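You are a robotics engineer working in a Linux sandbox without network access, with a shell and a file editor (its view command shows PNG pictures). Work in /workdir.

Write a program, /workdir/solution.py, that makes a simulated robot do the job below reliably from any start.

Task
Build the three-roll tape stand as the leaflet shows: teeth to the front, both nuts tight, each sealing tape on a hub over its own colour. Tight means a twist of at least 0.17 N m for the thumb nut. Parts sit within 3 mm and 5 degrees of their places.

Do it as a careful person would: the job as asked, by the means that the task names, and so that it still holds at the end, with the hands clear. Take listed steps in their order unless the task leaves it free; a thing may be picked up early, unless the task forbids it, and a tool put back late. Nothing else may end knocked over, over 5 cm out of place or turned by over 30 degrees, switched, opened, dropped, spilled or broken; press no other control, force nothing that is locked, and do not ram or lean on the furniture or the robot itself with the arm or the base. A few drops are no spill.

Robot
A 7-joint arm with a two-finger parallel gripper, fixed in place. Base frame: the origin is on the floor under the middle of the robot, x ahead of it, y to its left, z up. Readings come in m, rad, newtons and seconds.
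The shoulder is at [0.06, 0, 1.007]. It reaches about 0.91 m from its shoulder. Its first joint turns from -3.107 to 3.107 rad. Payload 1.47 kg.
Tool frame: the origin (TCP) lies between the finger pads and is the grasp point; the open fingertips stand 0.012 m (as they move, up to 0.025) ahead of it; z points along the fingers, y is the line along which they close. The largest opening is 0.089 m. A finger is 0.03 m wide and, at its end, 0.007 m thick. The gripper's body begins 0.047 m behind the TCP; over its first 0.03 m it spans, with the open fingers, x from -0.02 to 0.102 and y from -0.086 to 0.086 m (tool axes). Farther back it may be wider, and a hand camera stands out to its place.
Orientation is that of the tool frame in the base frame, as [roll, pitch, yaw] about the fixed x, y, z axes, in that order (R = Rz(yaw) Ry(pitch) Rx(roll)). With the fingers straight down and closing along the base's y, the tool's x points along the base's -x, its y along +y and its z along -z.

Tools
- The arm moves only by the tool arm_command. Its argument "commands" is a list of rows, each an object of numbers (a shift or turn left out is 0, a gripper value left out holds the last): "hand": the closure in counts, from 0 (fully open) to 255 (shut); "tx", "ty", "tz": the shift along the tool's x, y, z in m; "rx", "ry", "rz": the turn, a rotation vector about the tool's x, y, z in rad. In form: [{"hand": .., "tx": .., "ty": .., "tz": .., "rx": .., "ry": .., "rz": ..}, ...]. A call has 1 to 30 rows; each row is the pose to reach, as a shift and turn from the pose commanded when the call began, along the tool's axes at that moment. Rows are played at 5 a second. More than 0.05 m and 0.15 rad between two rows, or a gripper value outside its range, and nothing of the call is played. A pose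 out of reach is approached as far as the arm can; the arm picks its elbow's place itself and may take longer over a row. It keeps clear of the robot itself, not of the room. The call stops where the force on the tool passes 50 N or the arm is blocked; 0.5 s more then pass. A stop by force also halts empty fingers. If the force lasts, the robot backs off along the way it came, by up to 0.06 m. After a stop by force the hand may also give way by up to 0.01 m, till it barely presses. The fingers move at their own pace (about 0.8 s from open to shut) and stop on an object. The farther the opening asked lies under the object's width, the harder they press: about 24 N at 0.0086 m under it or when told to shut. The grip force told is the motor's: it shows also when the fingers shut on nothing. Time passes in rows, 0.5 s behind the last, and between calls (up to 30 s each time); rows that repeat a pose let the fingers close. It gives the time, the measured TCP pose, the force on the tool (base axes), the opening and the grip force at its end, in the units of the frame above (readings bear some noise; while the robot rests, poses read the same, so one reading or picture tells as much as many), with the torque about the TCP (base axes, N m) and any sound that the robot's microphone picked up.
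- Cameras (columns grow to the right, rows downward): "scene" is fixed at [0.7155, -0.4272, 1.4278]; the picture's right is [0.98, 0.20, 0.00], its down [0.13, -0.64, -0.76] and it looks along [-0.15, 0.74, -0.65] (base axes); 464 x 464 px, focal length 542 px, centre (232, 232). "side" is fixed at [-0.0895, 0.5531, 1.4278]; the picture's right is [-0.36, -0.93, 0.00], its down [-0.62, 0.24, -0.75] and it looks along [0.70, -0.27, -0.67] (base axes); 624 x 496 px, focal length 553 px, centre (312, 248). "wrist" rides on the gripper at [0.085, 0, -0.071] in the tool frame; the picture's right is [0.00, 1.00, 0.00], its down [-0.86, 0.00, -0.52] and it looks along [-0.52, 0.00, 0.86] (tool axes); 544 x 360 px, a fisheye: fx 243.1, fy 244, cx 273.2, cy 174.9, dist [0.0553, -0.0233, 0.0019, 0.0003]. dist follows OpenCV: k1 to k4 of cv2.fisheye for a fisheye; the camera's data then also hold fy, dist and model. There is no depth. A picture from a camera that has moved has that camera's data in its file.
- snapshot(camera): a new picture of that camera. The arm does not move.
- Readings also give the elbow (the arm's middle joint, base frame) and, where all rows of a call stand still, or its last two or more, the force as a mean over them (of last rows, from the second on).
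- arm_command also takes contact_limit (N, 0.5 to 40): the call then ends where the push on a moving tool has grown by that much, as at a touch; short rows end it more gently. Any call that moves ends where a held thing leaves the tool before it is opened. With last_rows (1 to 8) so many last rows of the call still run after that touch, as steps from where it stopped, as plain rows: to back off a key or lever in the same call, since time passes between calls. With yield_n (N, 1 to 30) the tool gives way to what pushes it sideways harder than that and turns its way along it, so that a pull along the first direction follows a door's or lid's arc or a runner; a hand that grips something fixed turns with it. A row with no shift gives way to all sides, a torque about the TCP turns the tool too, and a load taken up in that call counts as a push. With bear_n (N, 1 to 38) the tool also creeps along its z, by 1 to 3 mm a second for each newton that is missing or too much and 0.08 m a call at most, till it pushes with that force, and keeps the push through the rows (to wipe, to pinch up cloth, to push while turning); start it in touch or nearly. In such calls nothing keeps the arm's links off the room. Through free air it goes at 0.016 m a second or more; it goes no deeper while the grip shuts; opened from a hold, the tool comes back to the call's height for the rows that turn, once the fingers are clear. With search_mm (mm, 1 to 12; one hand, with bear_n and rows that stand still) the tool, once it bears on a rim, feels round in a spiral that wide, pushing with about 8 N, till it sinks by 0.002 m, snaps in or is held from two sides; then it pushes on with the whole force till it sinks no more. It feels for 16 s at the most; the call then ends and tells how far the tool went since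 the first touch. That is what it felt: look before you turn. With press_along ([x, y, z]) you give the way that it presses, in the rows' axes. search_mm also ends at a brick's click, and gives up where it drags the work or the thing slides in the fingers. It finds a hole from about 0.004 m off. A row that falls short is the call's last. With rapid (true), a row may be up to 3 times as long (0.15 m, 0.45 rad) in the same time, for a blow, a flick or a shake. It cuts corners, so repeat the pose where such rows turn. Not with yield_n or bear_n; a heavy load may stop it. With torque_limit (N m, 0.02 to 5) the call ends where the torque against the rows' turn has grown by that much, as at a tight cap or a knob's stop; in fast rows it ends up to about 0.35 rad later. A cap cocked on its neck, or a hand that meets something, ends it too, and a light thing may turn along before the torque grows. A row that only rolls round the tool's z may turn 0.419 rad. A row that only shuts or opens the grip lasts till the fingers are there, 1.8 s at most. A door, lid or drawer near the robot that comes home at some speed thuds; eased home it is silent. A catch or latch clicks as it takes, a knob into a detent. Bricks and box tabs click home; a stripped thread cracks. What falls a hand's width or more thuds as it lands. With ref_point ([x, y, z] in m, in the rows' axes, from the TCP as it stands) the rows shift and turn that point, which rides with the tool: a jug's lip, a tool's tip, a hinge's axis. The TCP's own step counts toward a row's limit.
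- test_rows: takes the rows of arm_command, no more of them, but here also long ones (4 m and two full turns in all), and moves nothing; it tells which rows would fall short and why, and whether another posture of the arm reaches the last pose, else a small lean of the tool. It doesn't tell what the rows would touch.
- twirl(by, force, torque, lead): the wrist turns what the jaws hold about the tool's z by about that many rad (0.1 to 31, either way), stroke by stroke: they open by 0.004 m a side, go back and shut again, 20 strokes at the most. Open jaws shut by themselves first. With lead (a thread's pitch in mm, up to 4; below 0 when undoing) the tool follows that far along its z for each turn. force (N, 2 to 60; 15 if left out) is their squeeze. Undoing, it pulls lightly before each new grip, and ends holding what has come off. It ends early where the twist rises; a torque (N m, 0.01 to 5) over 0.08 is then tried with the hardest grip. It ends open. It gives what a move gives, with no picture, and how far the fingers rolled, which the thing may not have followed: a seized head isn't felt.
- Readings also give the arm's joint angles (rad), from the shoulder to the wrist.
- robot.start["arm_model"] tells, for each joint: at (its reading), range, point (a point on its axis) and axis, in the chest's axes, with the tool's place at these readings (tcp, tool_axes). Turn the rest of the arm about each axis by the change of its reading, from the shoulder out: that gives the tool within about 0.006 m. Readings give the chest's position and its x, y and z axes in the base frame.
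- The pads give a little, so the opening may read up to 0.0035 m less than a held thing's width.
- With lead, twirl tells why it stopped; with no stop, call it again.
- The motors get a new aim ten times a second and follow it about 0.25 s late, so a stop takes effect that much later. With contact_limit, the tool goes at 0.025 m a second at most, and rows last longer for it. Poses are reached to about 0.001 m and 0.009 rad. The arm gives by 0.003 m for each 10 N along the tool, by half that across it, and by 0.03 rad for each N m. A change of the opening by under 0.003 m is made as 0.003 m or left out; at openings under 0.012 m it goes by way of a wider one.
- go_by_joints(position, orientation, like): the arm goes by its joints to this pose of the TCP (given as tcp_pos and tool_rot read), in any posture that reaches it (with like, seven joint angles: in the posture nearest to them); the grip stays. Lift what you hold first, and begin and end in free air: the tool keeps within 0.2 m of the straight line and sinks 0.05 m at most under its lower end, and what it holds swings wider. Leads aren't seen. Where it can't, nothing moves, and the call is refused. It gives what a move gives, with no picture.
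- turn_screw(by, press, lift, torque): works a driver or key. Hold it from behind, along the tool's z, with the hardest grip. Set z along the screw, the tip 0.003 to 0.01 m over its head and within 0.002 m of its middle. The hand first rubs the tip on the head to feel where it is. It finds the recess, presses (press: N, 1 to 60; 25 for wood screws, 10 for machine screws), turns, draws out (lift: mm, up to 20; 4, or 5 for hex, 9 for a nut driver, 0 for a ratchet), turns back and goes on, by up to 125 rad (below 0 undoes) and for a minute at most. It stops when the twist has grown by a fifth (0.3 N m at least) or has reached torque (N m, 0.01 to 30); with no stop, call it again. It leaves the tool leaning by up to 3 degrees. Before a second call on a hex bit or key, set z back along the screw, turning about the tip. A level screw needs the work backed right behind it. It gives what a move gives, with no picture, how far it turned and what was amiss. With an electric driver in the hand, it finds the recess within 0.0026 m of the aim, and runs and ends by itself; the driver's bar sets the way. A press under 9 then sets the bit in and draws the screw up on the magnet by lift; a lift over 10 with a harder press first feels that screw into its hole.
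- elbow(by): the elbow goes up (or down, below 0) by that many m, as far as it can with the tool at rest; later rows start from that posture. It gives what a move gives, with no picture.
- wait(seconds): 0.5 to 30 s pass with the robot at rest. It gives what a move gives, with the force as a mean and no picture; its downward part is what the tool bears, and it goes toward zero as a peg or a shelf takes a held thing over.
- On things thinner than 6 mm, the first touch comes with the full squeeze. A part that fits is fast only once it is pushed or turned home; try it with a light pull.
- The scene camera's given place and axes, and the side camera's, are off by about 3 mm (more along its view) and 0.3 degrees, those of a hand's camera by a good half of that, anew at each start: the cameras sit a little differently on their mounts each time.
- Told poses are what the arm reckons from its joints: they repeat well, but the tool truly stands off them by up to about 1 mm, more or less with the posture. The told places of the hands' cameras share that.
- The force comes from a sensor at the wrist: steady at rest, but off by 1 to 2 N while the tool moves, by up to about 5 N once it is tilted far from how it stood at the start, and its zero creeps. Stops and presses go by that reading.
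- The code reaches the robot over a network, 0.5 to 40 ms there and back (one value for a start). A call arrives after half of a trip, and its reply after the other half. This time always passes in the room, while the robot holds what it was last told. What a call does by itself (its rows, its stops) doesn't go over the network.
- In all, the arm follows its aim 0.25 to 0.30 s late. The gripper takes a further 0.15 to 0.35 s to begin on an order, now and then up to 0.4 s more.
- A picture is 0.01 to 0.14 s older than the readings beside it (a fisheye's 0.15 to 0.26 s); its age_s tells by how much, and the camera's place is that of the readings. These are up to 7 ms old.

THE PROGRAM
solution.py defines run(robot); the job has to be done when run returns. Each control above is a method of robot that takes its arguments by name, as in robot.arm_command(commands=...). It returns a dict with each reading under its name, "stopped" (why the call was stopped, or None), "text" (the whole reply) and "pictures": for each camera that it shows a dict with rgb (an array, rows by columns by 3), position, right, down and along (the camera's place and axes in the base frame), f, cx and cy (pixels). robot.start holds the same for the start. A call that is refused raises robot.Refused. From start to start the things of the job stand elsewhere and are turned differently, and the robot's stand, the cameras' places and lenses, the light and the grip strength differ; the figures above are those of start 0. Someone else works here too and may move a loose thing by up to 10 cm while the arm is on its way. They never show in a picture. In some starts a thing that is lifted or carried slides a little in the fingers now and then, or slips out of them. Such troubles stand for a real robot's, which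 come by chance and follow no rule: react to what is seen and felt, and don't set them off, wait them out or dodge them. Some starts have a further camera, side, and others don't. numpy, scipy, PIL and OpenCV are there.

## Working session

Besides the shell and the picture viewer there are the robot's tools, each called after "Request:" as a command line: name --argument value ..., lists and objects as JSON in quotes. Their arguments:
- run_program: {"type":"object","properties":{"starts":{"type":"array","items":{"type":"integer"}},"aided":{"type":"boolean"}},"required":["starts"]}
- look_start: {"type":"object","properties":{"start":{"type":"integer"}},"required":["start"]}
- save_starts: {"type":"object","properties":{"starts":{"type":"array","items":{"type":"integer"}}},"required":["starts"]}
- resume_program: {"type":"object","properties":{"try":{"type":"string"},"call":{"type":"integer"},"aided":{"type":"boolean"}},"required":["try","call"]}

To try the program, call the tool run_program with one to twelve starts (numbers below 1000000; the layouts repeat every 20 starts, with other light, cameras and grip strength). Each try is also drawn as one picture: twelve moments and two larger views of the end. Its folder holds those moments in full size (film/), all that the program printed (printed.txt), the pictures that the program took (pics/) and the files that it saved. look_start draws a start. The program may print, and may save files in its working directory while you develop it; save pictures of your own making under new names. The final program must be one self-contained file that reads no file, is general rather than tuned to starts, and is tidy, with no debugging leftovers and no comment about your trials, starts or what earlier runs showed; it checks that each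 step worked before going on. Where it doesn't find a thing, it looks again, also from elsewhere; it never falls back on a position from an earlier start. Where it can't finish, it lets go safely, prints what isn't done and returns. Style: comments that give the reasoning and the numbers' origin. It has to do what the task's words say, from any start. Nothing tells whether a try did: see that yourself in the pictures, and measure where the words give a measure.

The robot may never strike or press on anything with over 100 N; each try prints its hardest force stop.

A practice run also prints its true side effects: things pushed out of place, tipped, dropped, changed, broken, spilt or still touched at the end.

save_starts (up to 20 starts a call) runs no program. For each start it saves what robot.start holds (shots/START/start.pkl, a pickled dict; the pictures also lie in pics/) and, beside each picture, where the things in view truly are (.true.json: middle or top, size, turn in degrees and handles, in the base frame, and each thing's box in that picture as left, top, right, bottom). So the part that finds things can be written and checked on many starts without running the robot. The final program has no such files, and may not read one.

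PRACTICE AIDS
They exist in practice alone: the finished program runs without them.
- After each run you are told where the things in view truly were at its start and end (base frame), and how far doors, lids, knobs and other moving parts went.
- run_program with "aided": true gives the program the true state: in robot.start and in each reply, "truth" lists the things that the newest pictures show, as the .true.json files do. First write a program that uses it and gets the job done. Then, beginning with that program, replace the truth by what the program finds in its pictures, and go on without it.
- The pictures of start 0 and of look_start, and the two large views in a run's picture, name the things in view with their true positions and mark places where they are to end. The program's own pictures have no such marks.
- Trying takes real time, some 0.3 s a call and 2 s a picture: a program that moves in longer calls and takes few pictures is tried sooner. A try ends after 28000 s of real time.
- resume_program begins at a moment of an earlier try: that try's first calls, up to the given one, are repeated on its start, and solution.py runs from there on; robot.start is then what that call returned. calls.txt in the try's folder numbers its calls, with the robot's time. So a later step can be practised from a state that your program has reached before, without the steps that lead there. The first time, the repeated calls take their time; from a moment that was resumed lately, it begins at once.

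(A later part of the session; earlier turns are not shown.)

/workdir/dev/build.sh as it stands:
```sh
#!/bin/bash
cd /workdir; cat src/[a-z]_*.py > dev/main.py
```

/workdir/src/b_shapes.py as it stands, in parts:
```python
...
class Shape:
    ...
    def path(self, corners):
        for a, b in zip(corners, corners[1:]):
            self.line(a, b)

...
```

```bash
cd /workdir && cat src/e_job.py src/f_grasps.py
```

```text
# ---------------------------------------------------------------- knowing where things are

class Part:
    def __init__(self, shape, pose, lost=False):
        self.shape, self.pose = shape, pose
        self.lost = lost      # it has to be searched for
        self.plain = 0.33     # the least support that confirms it; a part that is absent gets up to 0.25
        self.failures = 0     # tries to take it that came to nothing
        self.decoys = []      # poses where it seemed to be, but wasn't
        self.tight = False


def settled(shape, pose):
    """The pose laid exactly level if it is within 1.5 mm of that; a round part is spun so that its y is level."""
    if shape.round:
        pose = pose @ turn(Z, np.arctan2(-pose[2, 1], -pose[2, 0]))
    for lie, flip in itertools.product(shape.lies, shape.flips):
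        up = pose[:3, :3] @ (lie @ flip)[2, :3]
        if np.linalg.norm(up - Z) * shape.radius < 1.5:
            return spot(pose) @ turn(np.cross(up, Z), 1.0) @ inv(spot(pose)) @ pose
    return pose


def sits(shape, pose, seat):
    """Inside the task's 3 mm and 5 degrees by what the camera may err; and fully down."""
    step, angle = shape.offset(seat, pose)
    return np.linalg.norm(step) < 2.6 and abs(step[2]) < 2 and angle < 3.5 * DEG


class Bench:
    """The things on the desk, and the looks that keep their poses up to date."""

    def __init__(self, robot):
        self.arm = Arm(robot)
        self.parts, self.base, self.holder, self.leaflet = [], None, None, None
        self.held, self.grip = None, None  # the part in the fingers, and its pose in the tool frame
        self.desk = DESK

    def of(self, shape):
        return [part for part in self.parts if part.shape is shape]

    def others(self, *parts):
        return [(other.shape, other.pose) for other in self.parts if other not in parts and not other.lost]

    def riders(self, carrier):
        """The parts that lie on the base or on a holder."""
        return [part for part in self.parts if part.shape not in STANDING and part is not self.held and not part.lost
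                and carrier.shape.clearance(place(inv(carrier.pose), [[*part.pose[:2, 3], self.desk + 2]])) < 0]

    def update(self, part, pose):
        for rider in self.riders(part) if part.shape in STANDING else ():
            rider.pose = pose @ inv(part.pose) @ rider.pose
        part.pose, part.lost = pose, False

    # ------------------------------------------------------------ moving about

    def aloft(self, tool):
        """The pose straight above, 25 mm clear of everything and of the finished stand's 90 mm."""
        hand = hand_shape(18, 89)
        top = max([self.desk + 90] + [shape.span(pose)[1] for shape, pose in self.others(self.held, self.leaflet)])
        lowest = hand.span(tool)[0]
        if self.held:
            lowest = min(lowest, self.held.shape.span(tool @ self.grip)[0])
        tool = shift(z=max(top + 25 - lowest, 0)) @ tool
        while self.leaflet and separation(hand, tool, LEAFLET, self.leaflet.pose) < 10:
            tool = shift(z=20) @ tool  # the leaflet leans back, so there is more room higher up
        return tool

    def rise(self):
        if self.aloft(self.arm.pose)[2, 3] > self.arm.pose[2, 3] + 3:
            self.arm.move(self.aloft(self.arm.aim))

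    def go(self, goal, then=(), opening=None):
        """Up, across and down to the goal, in a posture from which the poses `then` can follow."""
        self.rise()
        self.arm.travel(self.aloft(goal), [goal, *then])
        self.arm.move(goal, opening=opening)

    def look(self):
        view = self.arm.look()
        if self.held:
            self.held.pose = view.tool @ self.grip
        return view

    def look_at(self, point, yaw, lean, distance, opening=89):
        """A view of the point, shifted in or out if the arm needs it. `yaw` counts from outward."""
        arm = self.arm
        outward = shift(*point) @ turn(Z, arm.azimuth(shift(*point)))
        for shifted in np.arange(0, 400, 40) * (1 if arm.reach(outward) < 500 else -1):
            tool = self.aloft(outward @ shift(shifted) @ turn(Z, yaw * DEG) @ DOWN
                              @ turn(Y, lean * DEG) @ shift(15, 0, -distance))
            if arm.posture(tool)[1] < 6:
                break
        self.go(tool, opening=None if self.held else opening)
        return self.look()

    def circle(self, pose, distance=110):
        """Three views of a place from all round."""
        return [self.look_at((*pose[:2, 3], self.desk + 30), yaw, lean, distance, opening)
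                for yaw, lean, opening in ((-115, 8, 89), (0, 31, 50), (115, 8, 89))]

    def overview(self, again):
        """Views of all the desk within reach, from about the height where the arm starts."""
        views = []
        for azimuth in (-20, 35, 70) if again else (-40, 10, 55):
            point = place(shift(*self.arm.shoulder[:2], self.desk) @ turn(Z, azimuth * DEG), (600 - 50 * again) * X)
            views.append(self.look_at(point, 0, 33, 370))
        return views

    # ------------------------------------------------------------ finding

    def best_of(self, part, views, poses, spread, reach=4):
        """The pose that the views bear out best, refined from the given ones, and its support."""
        others = self.others(part)
        rough = [refine(views, part.shape, pose, spread, others, (reach, 4, 2.5)) for pose in poses]
        fine = [refine(views, part.shape, pose @ alike, spread, others, (4, 2.5, 1.5, 1.5))
                for pose, _ in sorted(rough, key=lambda fit: -fit[1])[:4] for alike in part.shape.lookalikes]
        return max(fine, key=lambda fit: fit[1])

    def spy_standing(self, part, views, centre, radius):
        """Searches the views for a thing that stands on the desk, among the edges of no known thing."""
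        views = [view.without(self.others(part)) for view in views]
        poses = search(views, part.shape, [SAME], np.array([*centre[:2, 3], self.desk]), radius, 0, 8, 2.5)
        return self.best_of(part, views, poses, (4, 4, 1, 0, 0, 0.05))

    def spy(self, part, views, centre, radius, leaning):
        """Like spy_standing, but a part may lie on anything up to the plates' tops, level or `leaning`."""
        if part.shape in STANDING:
            return self.spy_standing(part, views, centre, radius)
        shape, views = part.shape, [view.without(self.others(part)) for view in views]
        best = part.pose, 0.0
        for lies, cell in [(shape.lies, 3.0), (leans(shape), min(4.0, shape.radius / 6))][:1 + leaning]:
            poses = search(views, shape, lies, np.array([*centre[:2, 3], self.desk]), radius, 70, 60, cell)
            # One view alone can't tell a part from a chance likeness nearer or farther along its rays.
            poses = [pose for pose in poses if sum(view.in_frame(view.project(pose[:3, 3])) for view in views) > 1
                     and self.could_lie(part, pose, 9)]
            if poses:
                pose, support = self.best_of(part, views, poses[:25], (4, 4, 4, 0.1, 0.1, 0.1), 7)
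                if support > best[1] and self.could_lie(part, pose, 4):
                    best = settled(shape, pose), support
            if best[1] > 0.6:
                break
        return best

    def fits_in(self, part, pose, margin, *but):
        """Whether the part would keep this margin from the desk and from other things."""
        return part.shape.span(pose)[0] - self.desk > min(margin, -1) and all(
            separation(part.shape, pose, shape, at) > margin for shape, at in self.others(part, *but))

    def could_lie(self, part, pose, slack):
        """Whether the pose is near the kit, neither inside a thing nor afloat, and not a known decoy."""
        hollow = [self.base, *self.of(RACK), *self.of({HUB: TAPE, TAPE: HUB}.get(part.shape))]  # modelled as solid
        gaps = [separation(part.shape, pose, shape, at) for shape, at in self.others(part)]
        away = min(shape.clearance(place(inv(at), [pose[:3, 3]])) for shape, at in self.others(part, self.leaflet))
        # It may rest on another part that is lost too.
        borne = any(other.lost for other in self.parts if other is not part)
        return (away < 180 and (borne or min(part.shape.span(pose)[0] - self.desk, *gaps) < slack)
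                and self.fits_in(part, pose, -slack, *hollow)
                and all(apart(pose, decoy) > 8 for decoy in part.decoys))

    def stays(self, part, views):
        """Whether the views show the part at its pose, and no worse than at any pose a little off."""
        others, shape = self.others(part), part.shape
        _, support = refine(views, shape, part.pose, (0.5, 0.5, 0.5, 0, 0, 0.004), others, (2.5, 1.5, 1.5))
        spread = (2, 2, 1, 0, 0, 0.02) if shape in STANDING else (2, 2, 2, 0.04, 0.04, 0.04)
        fits = [refine(views, shape, shift(z=height) @ part.pose, spread, others, (6, 4, 2.5, 1.5))
                for height in (0, 4, 8)]
        pose, best = max(fits, key=lambda fit: fit[1])
        part.lost = best < part.plain or (support < 0.85 * best and not sits(shape, pose, part.pose))
        return not part.lost

    def review(self, views, centre):
        """Checks the things round a place, since one that fell or was moved may have taken others with it."""
        near = [part for part in self.parts if not part.lost and part is not self.leaflet and part is not self.held
                and apart(part.pose, centre) < 50 + part.shape.radius]
        for part in sorted(near, key=lambda part: part.shape not in STANDING):
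            if part.shape not in STANDING:
                self.stays(part, views)
            elif not self.refit(part, views, 3):
                pose, support = self.spy_standing(part, views, part.pose, 120)
                if support > part.plain:
                    self.update(part, pose)

    def find(self, part):
        """Searches round where the part was last, then all over the desk; only a close look counts.

        A weak find is taken only after the search elsewhere has brought nothing better.
        """
        last, decoys = part.pose, part.decoys
        guess, finds = last, []
        for attempt in range(6):
            views = self.circle(guess)
            self.review(views, guess)
            if attempt == 0 and not decoys and self.stays(part, views):
                return views
            pose, support = self.spy(part, views, guess, 100, leaning=True)
            if apart(pose, guess) < 70 or support < 0.3:
                finds.append((support + 0.15 * (support > 0.2 and apart(pose, last) < 3), support, pose, views))
                merit, support, best, views = max(finds, key=lambda find: find[0])
                if merit > max(0.42 - 0.05 * attempt, 0.3):
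                    part.plain, part.decoys = min(0.33, 0.6 * support), decoys  # it may show but faintly in this light
                    self.update(part, best)
                    return views
                part.decoys = part.decoys + [pose]
                pose, _ = self.spy(part, self.overview(len(finds) % 2 == 0), last, 300, leaning=len(finds) > 1)
            guess = pose
        part.decoys = []
        raise Trouble(f"the {part.shape.name} is nowhere to be seen")

    def refit(self, part, views, spread=2.0):
        """Follows a resting part from its last pose, if the views bear it out there."""
        pose, support = refine(views, part.shape, part.pose, (spread, spread, 1.0, 0, 0, spread / 100),
                               self.others(part), (6, 4, 2.5, 1.5, 1.5) if spread > 2 else (3, 2, 1.5))
        if support > part.plain:
            self.update(part, pose)
        return support > part.plain

    def track(self, part, views, spread=2.0):
        if not self.refit(part, views, spread):
            part.lost = True
            raise Trouble(f"the {part.shape.name} is not where it was")

    def survey(self):
        """Finds the base, calibrates the camera on it, then finds the holders with their parts, and the nuts."""
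        views = self.overview(False)
        self.base, close = self.discover(BASE, views, shift(*self.arm.shoulder) @ shift(300), 650)
        self.base.pose, _ = calibrate(close, self.base.pose)
        self.desk = self.base.pose[2, 3]
        self.parts.append(self.base)
        patch = np.array(list(itertools.product((-7, 0, 7), AXLE_Y + np.array([-9, 0, 9]), [BASE_TOP])))
        patches = [sum(view.tint(place(self.base.pose @ shift(x), patch)) for view in close) for x in BAYS]
        views += close
        for holder, places in STATIONS:
            whole = Shape(holder.name, lookalikes=[ABOUT]).add(holder)
            for shape, pose in places:
                whole.add(shape, pose)
            station, close = self.discover(whole, views, self.base.pose, 450)
            station.shape = holder
            parts = [Part(shape, station.pose @ pose) for shape, pose in places]
            self.parts += [station, *parts]
            for part in parts:
                poses = [part.pose @ alike for alike in part.shape.lookalikes]
                part.pose, support = self.best_of(part, close, poses, (2, 2, 1, 0, 0, 0.02))
                part.lost = support < part.plain
            views += close
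        self.holder = self.of(HOLDER)[0]
        self.note_leaflet(views)
        for _ in range(2):
            nut = Part(NUT, self.base.pose)
            nut.pose, support = self.spy_standing(nut, views, self.base.pose, 400)
            nut.lost = support < nut.plain
            self.parts.append(nut)
        return patches, views

    def note_leaflet(self, views):
        """Adds the leaflet, which faces the robot, as an obstacle if it stands near the base."""
        leaflet = Part(LEAFLET, self.base.pose)
        facing = [turn(Z, self.arm.azimuth(leaflet.pose) + angle * DEG) for angle in range(-160, -19, 2)]
        poses = search(views, LEAFLET, [SAME], leaflet.pose[:3, 3], 300, 0, 20, 3.0, facing)
        # Its long level edges leave its place along them open.
        poses = [pose @ shift(x) for pose in poses for x in (-12, 0, 12)]
        leaflet.pose, support = self.best_of(leaflet, views, poses, (8, 8, 1, 0, 0, 0.03))
        if support > 0.3:
            self.leaflet = leaflet
            self.parts.append(leaflet)

    def discover(self, shape, views, centre, radius):
        """Finds a thing that stands on the desk. Returns it, and the close views that confirm it."""
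        part = Part(shape, centre)
        for again in (False, True):
            if again:
                views += self.overview(True)
            part.pose, _ = self.spy_standing(part, views, centre, radius)
            close = self.circle(part.pose)
            part.pose, support = self.best_of(part, close, [part.pose], (5, 5, 3, 0, 0, 0.05))
            if support > 0.25:
                return part, close
        raise Trouble(f"the {shape.name} is nowhere to be seen")


# ---------------------------------------------------------------- how each part is handled

Grasp = namedtuple("Grasp", "cost pose width opening")  # the tool's pose in the part's frame
Way = namedtuple("Way", "grasp start end")              # the part's poses as taken and as put

# fitting: grasps that serve at its seat. turning: any others, to lay it down in one of the `rests`.
# looks: heights over the seat, the first for the approach. fall: from how high it drops in by itself,
# or 0 if it has to be guided all the way. release: how far the fingers have room to open there.
Handling = namedtuple("Handling", "fitting turning rests looks fall release")


def pinch(cost, at, lean, width, inset, play=14):
    """Pads that take a thing `width` thick at the origin of `at`, closing along that frame's y.

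    The camera's side faces its x and rises with `lean`. The origin lies `inset` mm inside the
    pads: from the side edge away from the camera (15 is the middle), and from their tip.
    """
    pose = at @ DOWN @ turn(Y, lean * DEG) @ shift(15 - inset[0], 0, inset[1] - tip_reach(width))
    return Grasp(cost, pose, width, width + play)


def all_round(shape, at, width):
    """Grasps from every direction about one closing line; shallow ones cost more."""
    grasps = [pinch(1 - min(side, 30 - side, tip) / 12, at @ face, lean, width, (side, tip))
              for face in ([SAME] if shape.round else [SAME, ABOUT]) for lean in range(0, 360, 15)
              for side, tip in ((15, 12), (8, 8), (22, 8), (15, 5), (3.5, 3.5), (26.5, 3.5))]
    return [grasp for grasp in grasps if separation(BODY, grasp.pose, shape, SAME) > 5]


def handlings():
    across = turn(Z, np.pi / 2)
    # A pad is 30 mm wide and so is a bay: between the plates, only the corner of a leaning pad has room.
    plate = [pinch(abs(lean) / 20, shift(0, 2, 42) @ across @ face, lean, 12, (15, 14))
             for face in (SAME, ABOUT) for lean in (0, 12, 24, 45, 58)]
    rod = [pinch(cost + abs(x) / 42, inv(TIPPED) @ shift(x), lean, 8, inset, 12) for x in BAYS
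           for cost, lean, inset in ((0, 45, (7.5, 7.5)), (1.2, 45, (4.2, 4.2)), (1.4, 15, (7, 4.2)))]
    bar = [pinch(cost, shift(z=4) @ face, lean, 20, inset) for face in (SAME, ABOUT)
           for cost, lean, inset in ((0, 25, (11, 4.8)), (0.6, 0, (15, 2.5)), (1.5, 45, (2, 2)))]
    nut = [pinch(0, SAME, 0, 24, (15, 4), 16)]
    # A hub is taken by its flange, since the barrel has to enter the tape's core.
    hub = [pinch(abs(lean - 30) / 30 + (12 - depth) / 8, shift(z=12.75), lean, 31,
                 (depth * np.sin(lean * DEG) + (1 if lean > 0 else 29), depth * np.cos(lean * DEG)))
           for lean in (30, 45, 60, -30) for depth in (12, 7)]
    # A roll turns by a right angle in the hand, which can lean 60 degrees one way and, for the
    # camera, 30 the other. The pads' corner that ends lowest goes 9 mm past the roll's axis.
    roll = [pinch((17 - height) / -10 + 1, shift(9, 0, height), 60, 58, (30, 0), 12) for height in (7, 10, 13, 16)]
    on_end = [ROLLED, inv(ROLLED)]
    return {
        PLATE: Handling(plate, all_round(PLATE, shift(0, 2, 30) @ across, 12)
                        + all_round(PLATE, shift(0, 9, 28) @ ROLLED @ turn(Y, np.pi / 2), 56),
                        [SAME, *on_end, TIPPED, inv(TIPPED)], (45, 14, 11), 0, 12),
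        ROD: Handling(rod, [grasp for x in (-50, -25, 0, 25, 50) for grasp in
                            (pinch(abs(x) / 30 + (12 - tip) / 10, inv(TIPPED) @ shift(x), lean, 8, (15, tip))
                             for lean in (0, 25) for tip in (12, 5.5, 2))],
                      [TIPPED], (45, 28, 19), 12.5, 8),
        BAR: Handling(bar, all_round(BAR, shift(z=4), 20) + all_round(BAR, shift(0, 3, 4) @ ROLLED, 8),
                      [SAME, TIPPED, inv(TIPPED), *on_end], (50, 25, 22), 0, 7),
        NUT: Handling(nut, all_round(NUT, SAME, 24), [SAME, TIPPED], (40, 12, 9), 0, 10),
        HUB: Handling(hub, all_round(HUB, shift(z=-2), 24) + all_round(HUB, shift(z=12.75), 31),
                      [HUB.lies[1]], (55, 38, 27), 17, 9),
        TAPE: Handling([], all_round(TAPE, SAME, 58), [], (), 0, 10),
        ROLL: Handling(roll, all_round(ROLL, SAME, 58), [], (55, 40, 22), 16, 8),
    }
```

```bash
cd /workdir && cat src/g_job.py; cat dev/lg.sh dev/show.py dev/crop.py dev/calls.py dev/ed.py dev/sim.py
```

```text
# ---------------------------------------------------------------- picking and placing

class Handler(Bench):
    def __init__(self, robot):
        super().__init__(robot)
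        self.handling = handlings()
        self.grasp = None
        self.dice = np.random.default_rng(0)

    def room(self, tool, grasp, part):
        """How many mm the hand keeps from the desk and from all parts but this one."""
        hand = hand_shape(grasp.width, grasp.opening)
        room = hand.span(tool)[0] - self.desk
        for shape, pose in self.others(part):
            if room > 0:
                room = min(room, separation(hand, tool, shape, pose))
        return room

    def easiest(self, part, poses, grasp, bound, fall=0):
        """Of the part's poses, the one where the grasp leaves the hand most room and the arm most ease."""
        ranked = []
        for pose in poses:
            tool = pose @ grasp.pose
            if tool[2, 2] < -np.cos(68 * DEG) and abs(tool[2, 1]) < 0.72:
                room = self.room(shift(z=fall) @ tool, grasp, part)
                if room > 0:
                    cost = max(10 - room, 0) / 20 + max(2 - room, 0) / 2 + 3 * abs(tool[2, 1])
                    ranked.append((cost + part.failures * self.dice.random(), pose))  # not the same mistake again
        best, least = None, bound
        for cost, pose in sorted(ranked, key=lambda entry: entry[0]):
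            if cost < least:
                tool = pose @ grasp.pose
                cost += self.arm.posture(self.aloft(tool), [tool], bound=least - cost)[1]
            if cost < least:
                best, least = pose, cost
        return best, least

    def choose(self, part, grasps, ends, fall=0):
        """The best way to take the part where it lies and put it at one of the ends, or None."""
        starts = [part.pose @ alike for alike in part.shape.symmetries]
        best, least = None, 30.0
        for grasp in sorted(grasps, key=lambda grasp: grasp.cost):
            start, taking = self.easiest(part, starts, grasp, least - grasp.cost)
            if start is not None:
                end, putting = self.easiest(part, ends, grasp, least - grasp.cost - taking, fall)
                if end is not None:
                    best, least = Way(grasp, start, end), grasp.cost + taking + putting
        return best

    def places(self, part):
        """Lists of free poses to lay the part down in, the most useful attitude first."""
        if part.shape in (TAPE, ROLL):
            free = [self.holder.pose @ pose for pose in RAIL_PLACES]
            return [[pose @ yaw for pose in free if self.fits_in(part, shift(z=12) @ pose, 3) for yaw in yaws(20)]]
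        # What lies between the things that stand on the desk is desk too.
        corners = np.vstack([place(pose, shape.corners)[:, :2] for shape, pose in self.others(part, self.leaflet)])
        rim = ConvexHull(corners).equations
        spots = []
        for x, y in itertools.product(*map(np.arange, corners.min(0), corners.max(0), (20, 20))):
            reach = self.arm.reach(shift(x, y))
            if (rim @ (x, y, 1)).max() < -30 and 300 < reach < 640:
                room = min(shape.clearance(place(inv(pose), [(x, y, self.desk + 3)]))
                           for shape, pose in self.others(part))
                spots.append((min(room, 80) - abs(reach - 450) / 10, shift(x, y, self.desk)))
        chosen = []
        for _, pose in sorted(spots, key=lambda entry: -entry[0]):
            if len(chosen) < 3 and all(apart(pose, other) > 50 for other in chosen):
                chosen.append(pose)
        lists = [[at @ shift(z=-part.shape.span(rest)[0]) @ yaw @ rest for at in chosen for yaw in yaws(30)]
                 for rest in self.handling[part.shape].rests]
        return [[pose for pose in poses if self.fits_in(part, pose, 8)] for poses in lists]

    def tool_for(self, pose):
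        return pose @ inv(self.grip)

    def holds(self):
        """Whether the part is still between the fingers; if not, it counts as lost."""
        self.arm.rest()
        if self.held and self.arm.width < 0.35 * self.grasp.width:
            self.held.pose = self.arm.pose @ self.grip
            self.held.lost, self.held = True, None
        return self.held is not None

    def regrip(self, view):
        """Refits the held part, which may have slid down between the pads and turned a little."""
        if not self.holds():
            raise Trouble("a part slipped out of the fingers")
        part, held = self.held, view.tool @ self.grip
        axes = view.tool @ turn(Y, np.arctan2(-view.tool[2, 0], -view.tool[2, 2]))  # z is the way down
        fits = []
        for slid in (0, 3, 6, 9, 12, 15):
            spread = (1, 1, 2, 0.005, 0.04, 0.01) if slid else (0.5, 1, 0.5, 0.005, 0.01, 0.01)
            pose, support = refine([view], part.shape, shift(*slid * axes[:3, 2]) @ held, spread,
                                   reaches=(4, 4, 2.5, 1.5, 1.5), axes=axes)
            fits.append((support - (0.05 + 0.003 * slid if slid else 0), pose))
        merit, pose = max(fits, key=lambda fit: fit[0])
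        part.pose = pose if merit > 0.2 else held
        self.grip = inv(view.tool) @ part.pose

    def pick(self, part, way):
        arm, grasp = self.arm, way.grasp
        part.pose = way.start
        part.failures += 1
        self.go(shift(z=65) @ part.pose @ grasp.pose, [part.pose @ grasp.pose], grasp.opening)
        first = self.look()
        self.track(part, [first], 5)
        arm.move(shift(z=28) @ part.pose @ grasp.pose)
        second = self.look()
        self.track(part, [second], 3)
        self.track(part, [first, second])
        part.lost = True  # until the fingers have it
        if arm.feel(part.pose @ grasp.pose, 6) > 4:
            raise Trouble(f"the fingers met something at the {part.shape.name}")
        arm.jaws(0)
        if not -5 < arm.width - grasp.width < 3:  # the pads give by up to 3.5 mm
            if arm.width < 2 and part.failures > 1:
                part.decoys.append(part.pose)
            arm.jaws(grasp.opening)
            raise Trouble(f"the fingers missed the {part.shape.name}")
        self.held, self.grasp, self.grip = part, grasp, inv(arm.pose) @ part.pose
        part.lost, part.failures, part.decoys = False, 0, []
        arm.move(shift(z=15) @ arm.aim, 5)
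        self.rise()
        self.regrip(self.look())

    def carry(self, end, above):
        """Brings the held part over its end pose."""
        last, goal = self.tool_for(end), self.tool_for(shift(z=above) @ end)
        if self.held.shape is ROLL and self.grip[2, 2] < -0.3:
            # The hub is loose in the roll, but with upright fingers its flange stays on top however the wrist spins.
            upright = spot(goal) @ turn(Z, heading(goal)) @ DOWN
            if self.arm.posture(self.aloft(upright), [goal, last])[1] < 30:
                self.rise()
                self.arm.travel(self.aloft(upright), [goal, last])
                return self.arm.move(goal)
        self.go(goal, [last])

    def let_go(self):
        part, arm = self.held, self.arm
        part.pose, part.lost = arm.pose @ self.grip, True  # until it has been seen at rest
        arm.jaws(self.grasp.width + self.handling[part.shape].release)
        self.held = None
        arm.move(shift(z=20) @ arm.aim, 10)
        arm.move(shift(z=30) @ arm.aim)

    def lay(self, end):
        self.carry(end, 25)
        self.regrip(self.look())
        self.arm.move(self.tool_for(shift(z=10) @ end), 10)
        self.arm.feel(self.tool_for(shift(z=-2) @ end), 3)
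        self.let_go()

    def shunt(self, part):
        """Lays the part down in the open, in an attitude from which it can be fitted or turned further."""
        for ends in self.places(part):
            way = self.choose(part, self.handling[part.shape].turning, ends)
            if way:
                self.pick(part, way)
                return self.lay(way.end)
        raise Trouble(f"the {part.shape.name} can't be taken where it lies")

    def set_aside(self):
        """Lays down what the fingers hold, as it is held."""
        part = self.held
        grasp = self.grasp._replace(pose=inv(self.grip))
        for ends in self.places(part):
            end, _ = self.easiest(part, ends, grasp, 30.0, fall=4)
            if end is not None:
                return self.lay(end)
        self.arm.feel(shift(z=self.desk - part.shape.span(self.arm.pose @ self.grip)[0]) @ self.arm.pose)
        self.let_go()

    def offer(self, target, seat):
        """Lines the held part up over its seat by what the camera sees and lowers it. Tells if it got there."""
        arm, handling = self.arm, self.handling[self.held.shape]
        self.carry(target.pose @ seat, handling.looks[0])
        for height in handling.looks[1:]:
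            view = self.look()
            self.regrip(view)
            self.track(target, [view], 2 if target is self.base else 4)
            arm.move(self.tool_for(shift(z=height) @ target.pose @ seat), 15)
        goal = self.tool_for(target.pose @ seat)
        arm.feel(shift(z=-1.5) @ goal)
        if not handling.fall and arm.pose[2, 3] - goal[2, 3] > 2 and self.holds():
            arm.play([arm.aim] * 3, bear_n=6, search_mm=3, press_along=(-arm.pose[2, :3]).tolist())
        return arm.pose[2, 3] - goal[2, 3] < max(handling.fall, 2.5)

    def transfer(self, part, target, seats):
        """Takes the part to one of the seats on the target or, if no grasp serves for that, a step nearer."""
        handling = self.handling[part.shape]
        way = self.choose(part, handling.fitting, [target.pose @ seat for seat in seats], handling.fall or 2)
        if not way:
            return self.shunt(part)
        seat = inv(target.pose) @ way.end
        self.pick(part, way)
        for _ in range(4):
            try:
                if self.offer(target, seat):
                    break
            except Trouble:
                if not (target.lost and self.holds()):
                    raise
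                self.find(target)
        else:
            for twin in self.of(part.shape):  # one of them may be in the seat already
                twin.lost = twin is not part and twin not in self.riders(self.base)
            raise Trouble(f"the {part.shape.name} doesn't go in")
        self.let_go()
        self.confirm(part, target, seat)

    def confirm(self, part, target, seat):
        """Looks whether the part sits; unless it clearly does, it stays lost, to be looked at from all round."""
        view = self.look()
        part.pose = target.pose @ seat
        self.track(target, [view])
        part.pose = target.pose @ seat
        self.stays(part, [view])


# ---------------------------------------------------------------- the job

NUT_SEATS = [shift(x, STUD_Y, POST_TOP + 15) for x in (-STUD_X, STUD_X)]  # on the 8 mm bar
THREAD = 5.3  # a nut slips down its stud till this far over its seat; the pitch is 0.8 mm


class Job(Handler):
    def __init__(self, robot):
        super().__init__(robot)
        self.tapes = []      # from the left bay to the right
        self.spare = {}      # for each roll, the hub that is in it
        self.inspected = False

    def match_colours(self, patches, views):
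        """Pairs tapes and patches so that their hues agree best."""
        face = 22 * Shape.spokes(Z, 24) + 12 * Z
        tapes = self.of(TAPE)
        tints = {tape: unit(sum(view.tint(place(tape.pose, face)) for view in views)) for tape in tapes}
        self.tapes = max(itertools.permutations(tapes),
                         key=lambda order: sum(tints[tape] @ unit(patch) for tape, patch in zip(order, patches)))

    def draw_base(self):
        """Draws the base nearer if the wrist would have to go beyond 690 mm; it reaches 724."""
        arm, base = self.arm, self.base
        # The wrist is over the studs, and 135 mm to the right of a roll, for which the hand leans.
        spots = [(x, STUD_Y, 0) for x in (-STUD_X, STUD_X)] + [(SLOTS[0], 0, 0), (BAYS[2] + 135, AXLE_Y, 0)]

        def farthest(pose):
            return np.linalg.norm((place(pose, spots) - arm.shoulder)[:, :2], axis=1).max()

        if farthest(base.pose) < 690 or self.riders(base):
            return False
        points = np.vstack([place(pose, shape.points) for shape, pose in self.others(base)])
        points[:, 2] = self.desk + 10

        def cost(step):
            pose = base.pose @ nudge(step)
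            return (np.hypot(*step[:2]) + 100 * abs(step[5])
                    + 5 * max(35 - BASE.clearance(place(inv(pose), points)), 0))

        ticks = range(-120, 121, 15)
        steps = [(x, y, 0, 0, 0, yaw * DEG) for x in ticks for y in ticks for yaw in range(-45, 46, 15)]
        goal = base.pose @ nudge(min((step for step in steps if farthest(base.pose @ nudge(step)) < 680), key=cost))
        # The fingers go into the two middle slots and take the 29 mm between them.
        grasps = [pinch(lean / 20, shift(z=BASE_TOP) @ turn(Z, yaw * DEG), lean, 29, (15, 6 - lean / 4), 6)
                  for yaw in (90, -90) for lean in (0, 10)]
        way = self.choose(base, grasps, [goal])
        if not way:
            raise Trouble("the base is out of reach")
        grasp = way.grasp.pose
        self.go(shift(z=70) @ base.pose @ grasp, [base.pose @ grasp, goal @ grasp], 35)
        self.track(base, [self.look()], 5)
        arm.move(shift(z=15) @ base.pose @ grasp)
        base.lost = True
        if arm.feel(base.pose @ grasp) > 3:
            raise Trouble("the fingers missed the base's slots")
        arm.jaws(0)
        try:
            arm.move(shift(z=6) @ arm.aim, 2)
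            arm.move(shift(z=6) @ goal @ grasp, 8)
            arm.move(goal @ grasp, 2)
        finally:
            arm.jaws(35)
            base.pose = arm.pose @ inv(grasp)
        arm.move(shift(z=70) @ arm.aim)
        self.track(base, [self.look()], 5)
        return True

    def tighten(self, nut, seat):
        """Runs the nut down its thread, then turns on in steps till the wrist reads a clear excess of twist."""
        arm = self.arm
        # The fingertips cover the nut's upper 5.5 mm, which keeps them over the bar's blade.
        grasp = pinch(0, shift(z=7), 0, 24, (15, 5.5)).pose
        axis = shift(z=nut.pose[2, 3] - (self.base.pose @ seat)[2, 3]) @ seat
        axis = min((axis @ yaw for yaw in yaws(30)), key=lambda pose: arm.posture(self.base.pose @ pose @ grasp)[1]
                   + abs(np.sin((heading(self.base.pose @ pose) - arm.azimuth(nut.pose)) / 2)))
        self.go(shift(z=30) @ self.base.pose @ axis @ grasp, [self.base.pose @ axis @ grasp], 36)
        view = self.look()
        self.track(self.base, [view])
        self.track(nut, [view])
        nut.lost = True
        if arm.feel(self.base.pose @ axis @ grasp) > 3:
            raise Trouble("the fingers met something at the thumb nut")
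        for _ in range(5):
            arm.read(arm.robot.twirl(by=31, torque=0.2, lead=0.8))
            if arm.stopped:
                break
        twists = [0.0]
        if arm.stopped and "twist" in arm.stopped:
            arm.rest()
            zero = arm.torque[2]
            arm.jaws(0)
            # The twist grows by about 0.03 N m a step and reads to 0.02; the fingers slip near 0.35.
            while len(twists) < 9 and min(twists[-2:]) < 0.23:
                arm.play([arm.aim @ turn(Z, 0.025 * k) for k in (1, 2, 3)])
                twists.append(arm.torque[2] - zero)
        arm.jaws(34)
        arm.move(shift(z=45) @ arm.aim)
        nut.tight = max(twists) > 0.2
        self.confirm(nut, self.base, seat)

    def fit_roll(self, tape, x):
        """One move toward the tape's seat: onto the rails, then a hub into it, then both into the stand."""
        if tape.shape is ROLL:
            # The flange goes to the right, with the tape and flange together centred in the bay.
            return self.transfer(tape, self.base, [shift(x - 0.75, AXLE_Y, AXLE_Z) @ TIPPED])
        if abs(tape.pose[2, 2]) < 0.995 or abs(tape.pose[2, 3] - self.desk - 37) > 3:
            return self.shunt(tape)
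        tape.pose = spot(tape.pose)
        hub = min(self.of(HUB), key=lambda hub: apart(hub.pose, tape.pose) + 1000 * hub.lost)
        if hub.lost:
            self.find(hub)
        if not sits(HUB, hub.pose, tape.pose):
            self.transfer(hub, tape, yaws(20))
        if not hub.lost and sits(HUB, hub.pose, tape.pose):
            self.parts.remove(hub)
            tape.shape = ROLL

    def find_roll(self, tape):
        """Finds a tape that was on its hub, and sees whether it still is."""
        tape.shape = TAPE
        if not any(hub.lost for hub in self.of(HUB)):
            self.parts.append(Part(HUB, tape.pose, lost=True))
        hub = next(hub for hub in self.of(HUB) if hub.lost)
        views = self.find(tape)
        poses = [tape.pose @ flip @ shift(z=out) for flip in TAPE.flips for out in (0, 4, 8, 14)]
        pose, support = self.best_of(hub, views, poses, (1, 1, 2, 0.01, 0.01, 0.01))
        hub.pose = tape.pose
        if support > 0.5 and pose[2, 2] > -0.2:
            self.parts.remove(hub)
            tape.shape = ROLL
            tape.pose = settled(ROLL, tape.pose @ (SAME if pose[:3, 2] @ tape.pose[:3, 2] > 0 else DOWN))

    def inspect(self):
        """Looks the stand over from all round; what doesn't show where it should counts as lost."""
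        views = self.circle(self.base.pose, 140)
        self.track(self.base, views)
        for part in self.riders(self.base):
            self.stays(part, views)
        self.inspected = True

    def sitting(self, shape, seat):
        return next((part for part in self.of(shape)
                     if not part.lost and sits(shape, part.pose, self.base.pose @ seat)), None)

    def missing(self):
        """The leaflet's steps that aren't done, in order, each with the action that furthers it."""
        steps, taken = [], []

        def fit(shape, seats):
            free = [part for part in self.of(shape) if part not in taken]
            self.transfer(free[0], self.base, seats)

        rod_seats = [shift(0, ROD_Y, ROD_Z) @ yaw @ TIPPED for yaw in yaws(180)]
        for shape, seats in [*((PLATE, [shift(x, 0, SLOT_FLOOR)]) for x in SLOTS),
                             (ROD, rod_seats), (BAR, [shift(0, STUD_Y, POST_TOP)])]:
            taken.append(self.sitting(shape, seats[0]))
            if not taken[-1]:
                steps.append((f"fitting a {shape.name}", functools.partial(fit, shape, seats)))
        for seat in NUT_SEATS:
            heights = [self.sitting(NUT, shift(z=height) @ seat) for height in (0, THREAD / 2, THREAD)]
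            nut = next(filter(None, heights), None)
            taken.append(nut)
            if not nut:
                seats = [shift(z=THREAD) @ seat @ yaw for yaw in yaws(30)]
                steps.append(("fitting a thumb nut", functools.partial(fit, NUT, seats)))
            elif not (nut.tight and heights[0]):
                steps.append(("tightening a thumb nut", functools.partial(self.tighten, nut, seat)))
        for tape, x in zip(self.tapes, BAYS):
            if tape is not self.sitting(ROLL, shift(x - 0.75, AXLE_Y, AXLE_Z) @ TIPPED):
                steps.append(("fitting a roll of tape", functools.partial(self.fit_roll, tape, x)))
        return steps

    def advance(self):
        """Makes one move toward the finished stand. Returns False once there is none left."""
        if self.holds():
            self.set_aside()
        for part in list(self.parts):
            if part.lost and part.shape is ROLL:
                self.find_roll(part)
            elif part.lost and part.shape is not HUB:  # a hub may be hidden under its tape for now
                self.find(part)
        if self.draw_base():
            return True
        steps = self.missing()
        if steps:
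            self.inspected = False
            steps[0][1]()
        elif self.inspected:
            return False
        else:
            self.inspect()
        return True

    def build(self):
        self.match_colours(*self.survey())
        troubles = 0
        for _ in range(60):  # 18 moves if all goes well
            try:
                if not self.advance():
                    return
            except (Trouble, self.arm.robot.Refused) as trouble:
                print(f"Trying again: {trouble}")
                troubles += 1
                if troubles > 15:
                    break


def run(robot):
    job = Job(robot)
    try:
        job.build()
    except (Trouble, robot.Refused) as trouble:
        print(f"Giving up: {trouble}")
    try:
        if job.holds():
            job.set_aside()
        job.rise()
    except (Trouble, robot.Refused) as trouble:
        print(f"The hand could not be cleared: {trouble}")
    left = [name for name, _ in job.missing()] if job.tapes else ["everything"]
    print("Not done: " + ", ".join(left) if left else "The tape stand is built.")
#!/bin/sh
# lg.sh RUN [from] [n]: the events of a run
grep -vE "refit.*[0-9] $|  best |  stays |  feel left [0-3]\.|  offer True|  held .*[0-9] $" /workdir/runs/$1*/log.txt | cut -c1-${4:-150} | tail -n +${2:-1} | head -n ${3:-40}
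from main import *
import pickle,sys,glob,os
from mont import mont
np.set_printoptions(precision=2,suppress=True,linewidth=200)
SH={s.name:s for s in (BASE,PLATE,ROD,BAR,NUT,HUB,TAPE,RACK,ROLL,CRADLE,HOLDER,LEAFLET)}
def load(run):
    return pickle.load(open(glob.glob(f'/workdir/runs/{run}*/log.pkl')[0],'rb'))
def getview(L,i,mount=None):
    d=L['views'][i];return View(d['picture'],d['tool'],d['width'],d['mount'].copy() if mount is None else mount)
def draw(v,items,sc=2,box=(40,0,504,312),gain=1.0):
    im=cv2.resize((v.rgb[:,:,::-1]*gain).clip(0,255).astype(np.uint8),None,fx=sc,fy=sc,interpolation=cv2.INTER_CUBIC)
    for sh,p,col in items:
        P,_=sh.outline(place(inv(p),v.camera[:3,3]));P=place(p,P)
        if sh.name!='pads':P=P[v.sees(P)]
        for u in v.project(P): cv2.circle(im,tuple((((u+.5)*sc-.5)*8).astype(int).tolist()),8 if sc>2 else 6,col,-1,cv2.LINE_AA,3)
    x0,y0,x1,y1=[int(b*sc) for b in box];return im[y0:y1,x0:x1]
def byview(L,i,sc=2,box=(40,0,504,312),gain=1.3,only_last=True):
    F=[f for f in L['fits'] if i in f['views']]
    v=getview(L,i,F[-1]['mount'] if F else None)
    if only_last:
        G=[]
        for f in F: G=[g for g in G if g['shape']!=f['shape'] or apart(g['after'],f['after'])>10]+[f]
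        F=G
    im=np.ascontiguousarray(draw(v,[(SH[f['shape']],f['after'],(0,255,255) if f['shape']=='base' else (0,255,0)) for f in F if f['shape'] in SH],sc,box,gain))
    cv2.putText(im,f"{i} "+' '.join('%.2f'%f['support'] for f in F)[:60],(5,18),0,.55,(255,255,255),2);return im
if __name__=='__main__':
    L=load(sys.argv[1]);cols=int(sys.argv[2]);sc=float(sys.argv[3])
    cv2.imwrite('/workdir/v/a.png',mont([byview(L,int(i),sc) for i in sys.argv[4:]],cols))
"""crop.py RUN cols px  view:x,y,z:halfmm ... : crops round a point with the fits of that view"""
from show import *
L=load(sys.argv[1]);ims=[];px=int(sys.argv[3])
for a in sys.argv[4:]:
    vs,p,h=a.split(':');p=np.array(eval(p),float)
    for i in eval(f'[{vs}]'):
        F=[f for f in L['fits'] if i in f['views'] and f['shape']!='base'];v=getview(L,i,L['views'][-1]['mount'])
        F=[f for f in F if np.linalg.norm(f['after'][:3,3]-p)<float(h)*1.5][-1:]
        u=v.project(p[None])[0];r=float(h)*v.focal[0]/np.linalg.norm(p-v.camera[:3,3]);sc=px/2/r
        im=draw(v,[(SH[f['shape']],f['after'],(0,255,0)) for f in F],sc,(0,0,544,360),1.0)
        im=cv2.getRectSubPix(im,(px,px),tuple(u*sc));cv2.putText(im,f"{i} "+''.join('%.2f'%f['support'] for f in F),(4,16),0,.55,(0,255,255),2);ims.append(im)
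cv2.imwrite(f'/workdir/v/{os.environ.get("O","a")}.png',mont(ims,int(sys.argv[2])))
from show import *
L=load(sys.argv[1]);a,b=int(sys.argv[2]),int(sys.argv[3])
for i,(n,k,d,nv) in enumerate(L['calls'],1):
    if a<=i<=b:
        if n=='snapshot':
            print(i,'snap view',nv,[(t['centre'],t['yaw'],t['tilt']) for t in d.get('truth',[]) if len(sys.argv)>4 and sys.argv[4] in t['name']]);continue
        if 'refused' in d: print(i,n,d,k);continue
        r=k.get('commands',[{}]);
        print(i,n[:6],len(r),'h',r[-1].get('hand'),{x:y for x,y in k.items() if x not in('commands','position','orientation','like','seconds')},d['t'],np.array(d['tcp_pos'])*1000,'w%.1f g%.0f'%(d['width']*1000,d['grasp_force']),d['ft_force'],np.round(d['joint angles'],1).tolist() if n[0]=='g' else '',(d['stopped'] or '')[:50],{x:y for x,y in d.items() if 'sound' in x or 'heard' in x})
def sub(f,a,b):
    f='/workdir/src/'+f;s=open(f).read();assert s.count(a)==1,(f,a,s.count(a));open(f,'w').write(s.replace(a,b))
def between(f,a,z,b):
    """replace from the start of a up to (not including) z"""
    f='/workdir/src/'+f;s=open(f).read();assert s.count(a)==1,(f,a,s.count(a));i=s.index(a);j=s.index(z,i+len(a)) if z else len(s);open(f,'w').write(s[:i]+b+s[j:])
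"""Rebuilds a Job from a logged state, without a robot."""
from show import *
import main as M
class Fake:
    class Refused(Exception): pass
    def __init__(s,start): s.start=start
def job_from(L,state,start=0,call=None):
    st=pickle.load(open(f'/workdir/shots/{start%20}/start.pkl','rb'))
    j=Job(Fake(st))
    j.parts=[Part(SH[n] if n in SH else getattr(M,'LEAFLET'),p.copy(),l) for n,p,l in state['parts']]
    j.base=j.of(BASE)[0];j.leaflet=(j.of(LEAFLET)+[None])[0];j.holder=(j.of(HOLDER)+[None])[0];j.desk=state['desk'];j.arm.mount[:]=state['mount']
    c=[c for c in L['calls'][:call or state['call']] if 'tcp_pos' in c[2]][-1]
    j.arm.read(c[2])
    return j
def spy_case(L,k,start=0):
    c=L['spies'][k];j=job_from(L,c,start);part=j.parts[c['index']] if c['index'] is not None else Part(SH[c['shape']],c['pose'])
    part.pose=c['pose'];V=[getview(L,i,j.arm.mount) for i in c['views']]
    return j,part,V,c
```

```bash
cd /workdir && sh dev/build.sh && python3 -c "import sys;sys.path.insert(0,'dev');import main" && ls runs | tail -20
```

```text
016_start10
016_start2
016_start4
016_start5
016_start7
016_start9
017_start20
017_start24
017_start29
017_start30
017_start31
017_start33
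017_start38
017_start39
018_start23
019_start23
020_start23
020_start24
020_start28
020_start33
```

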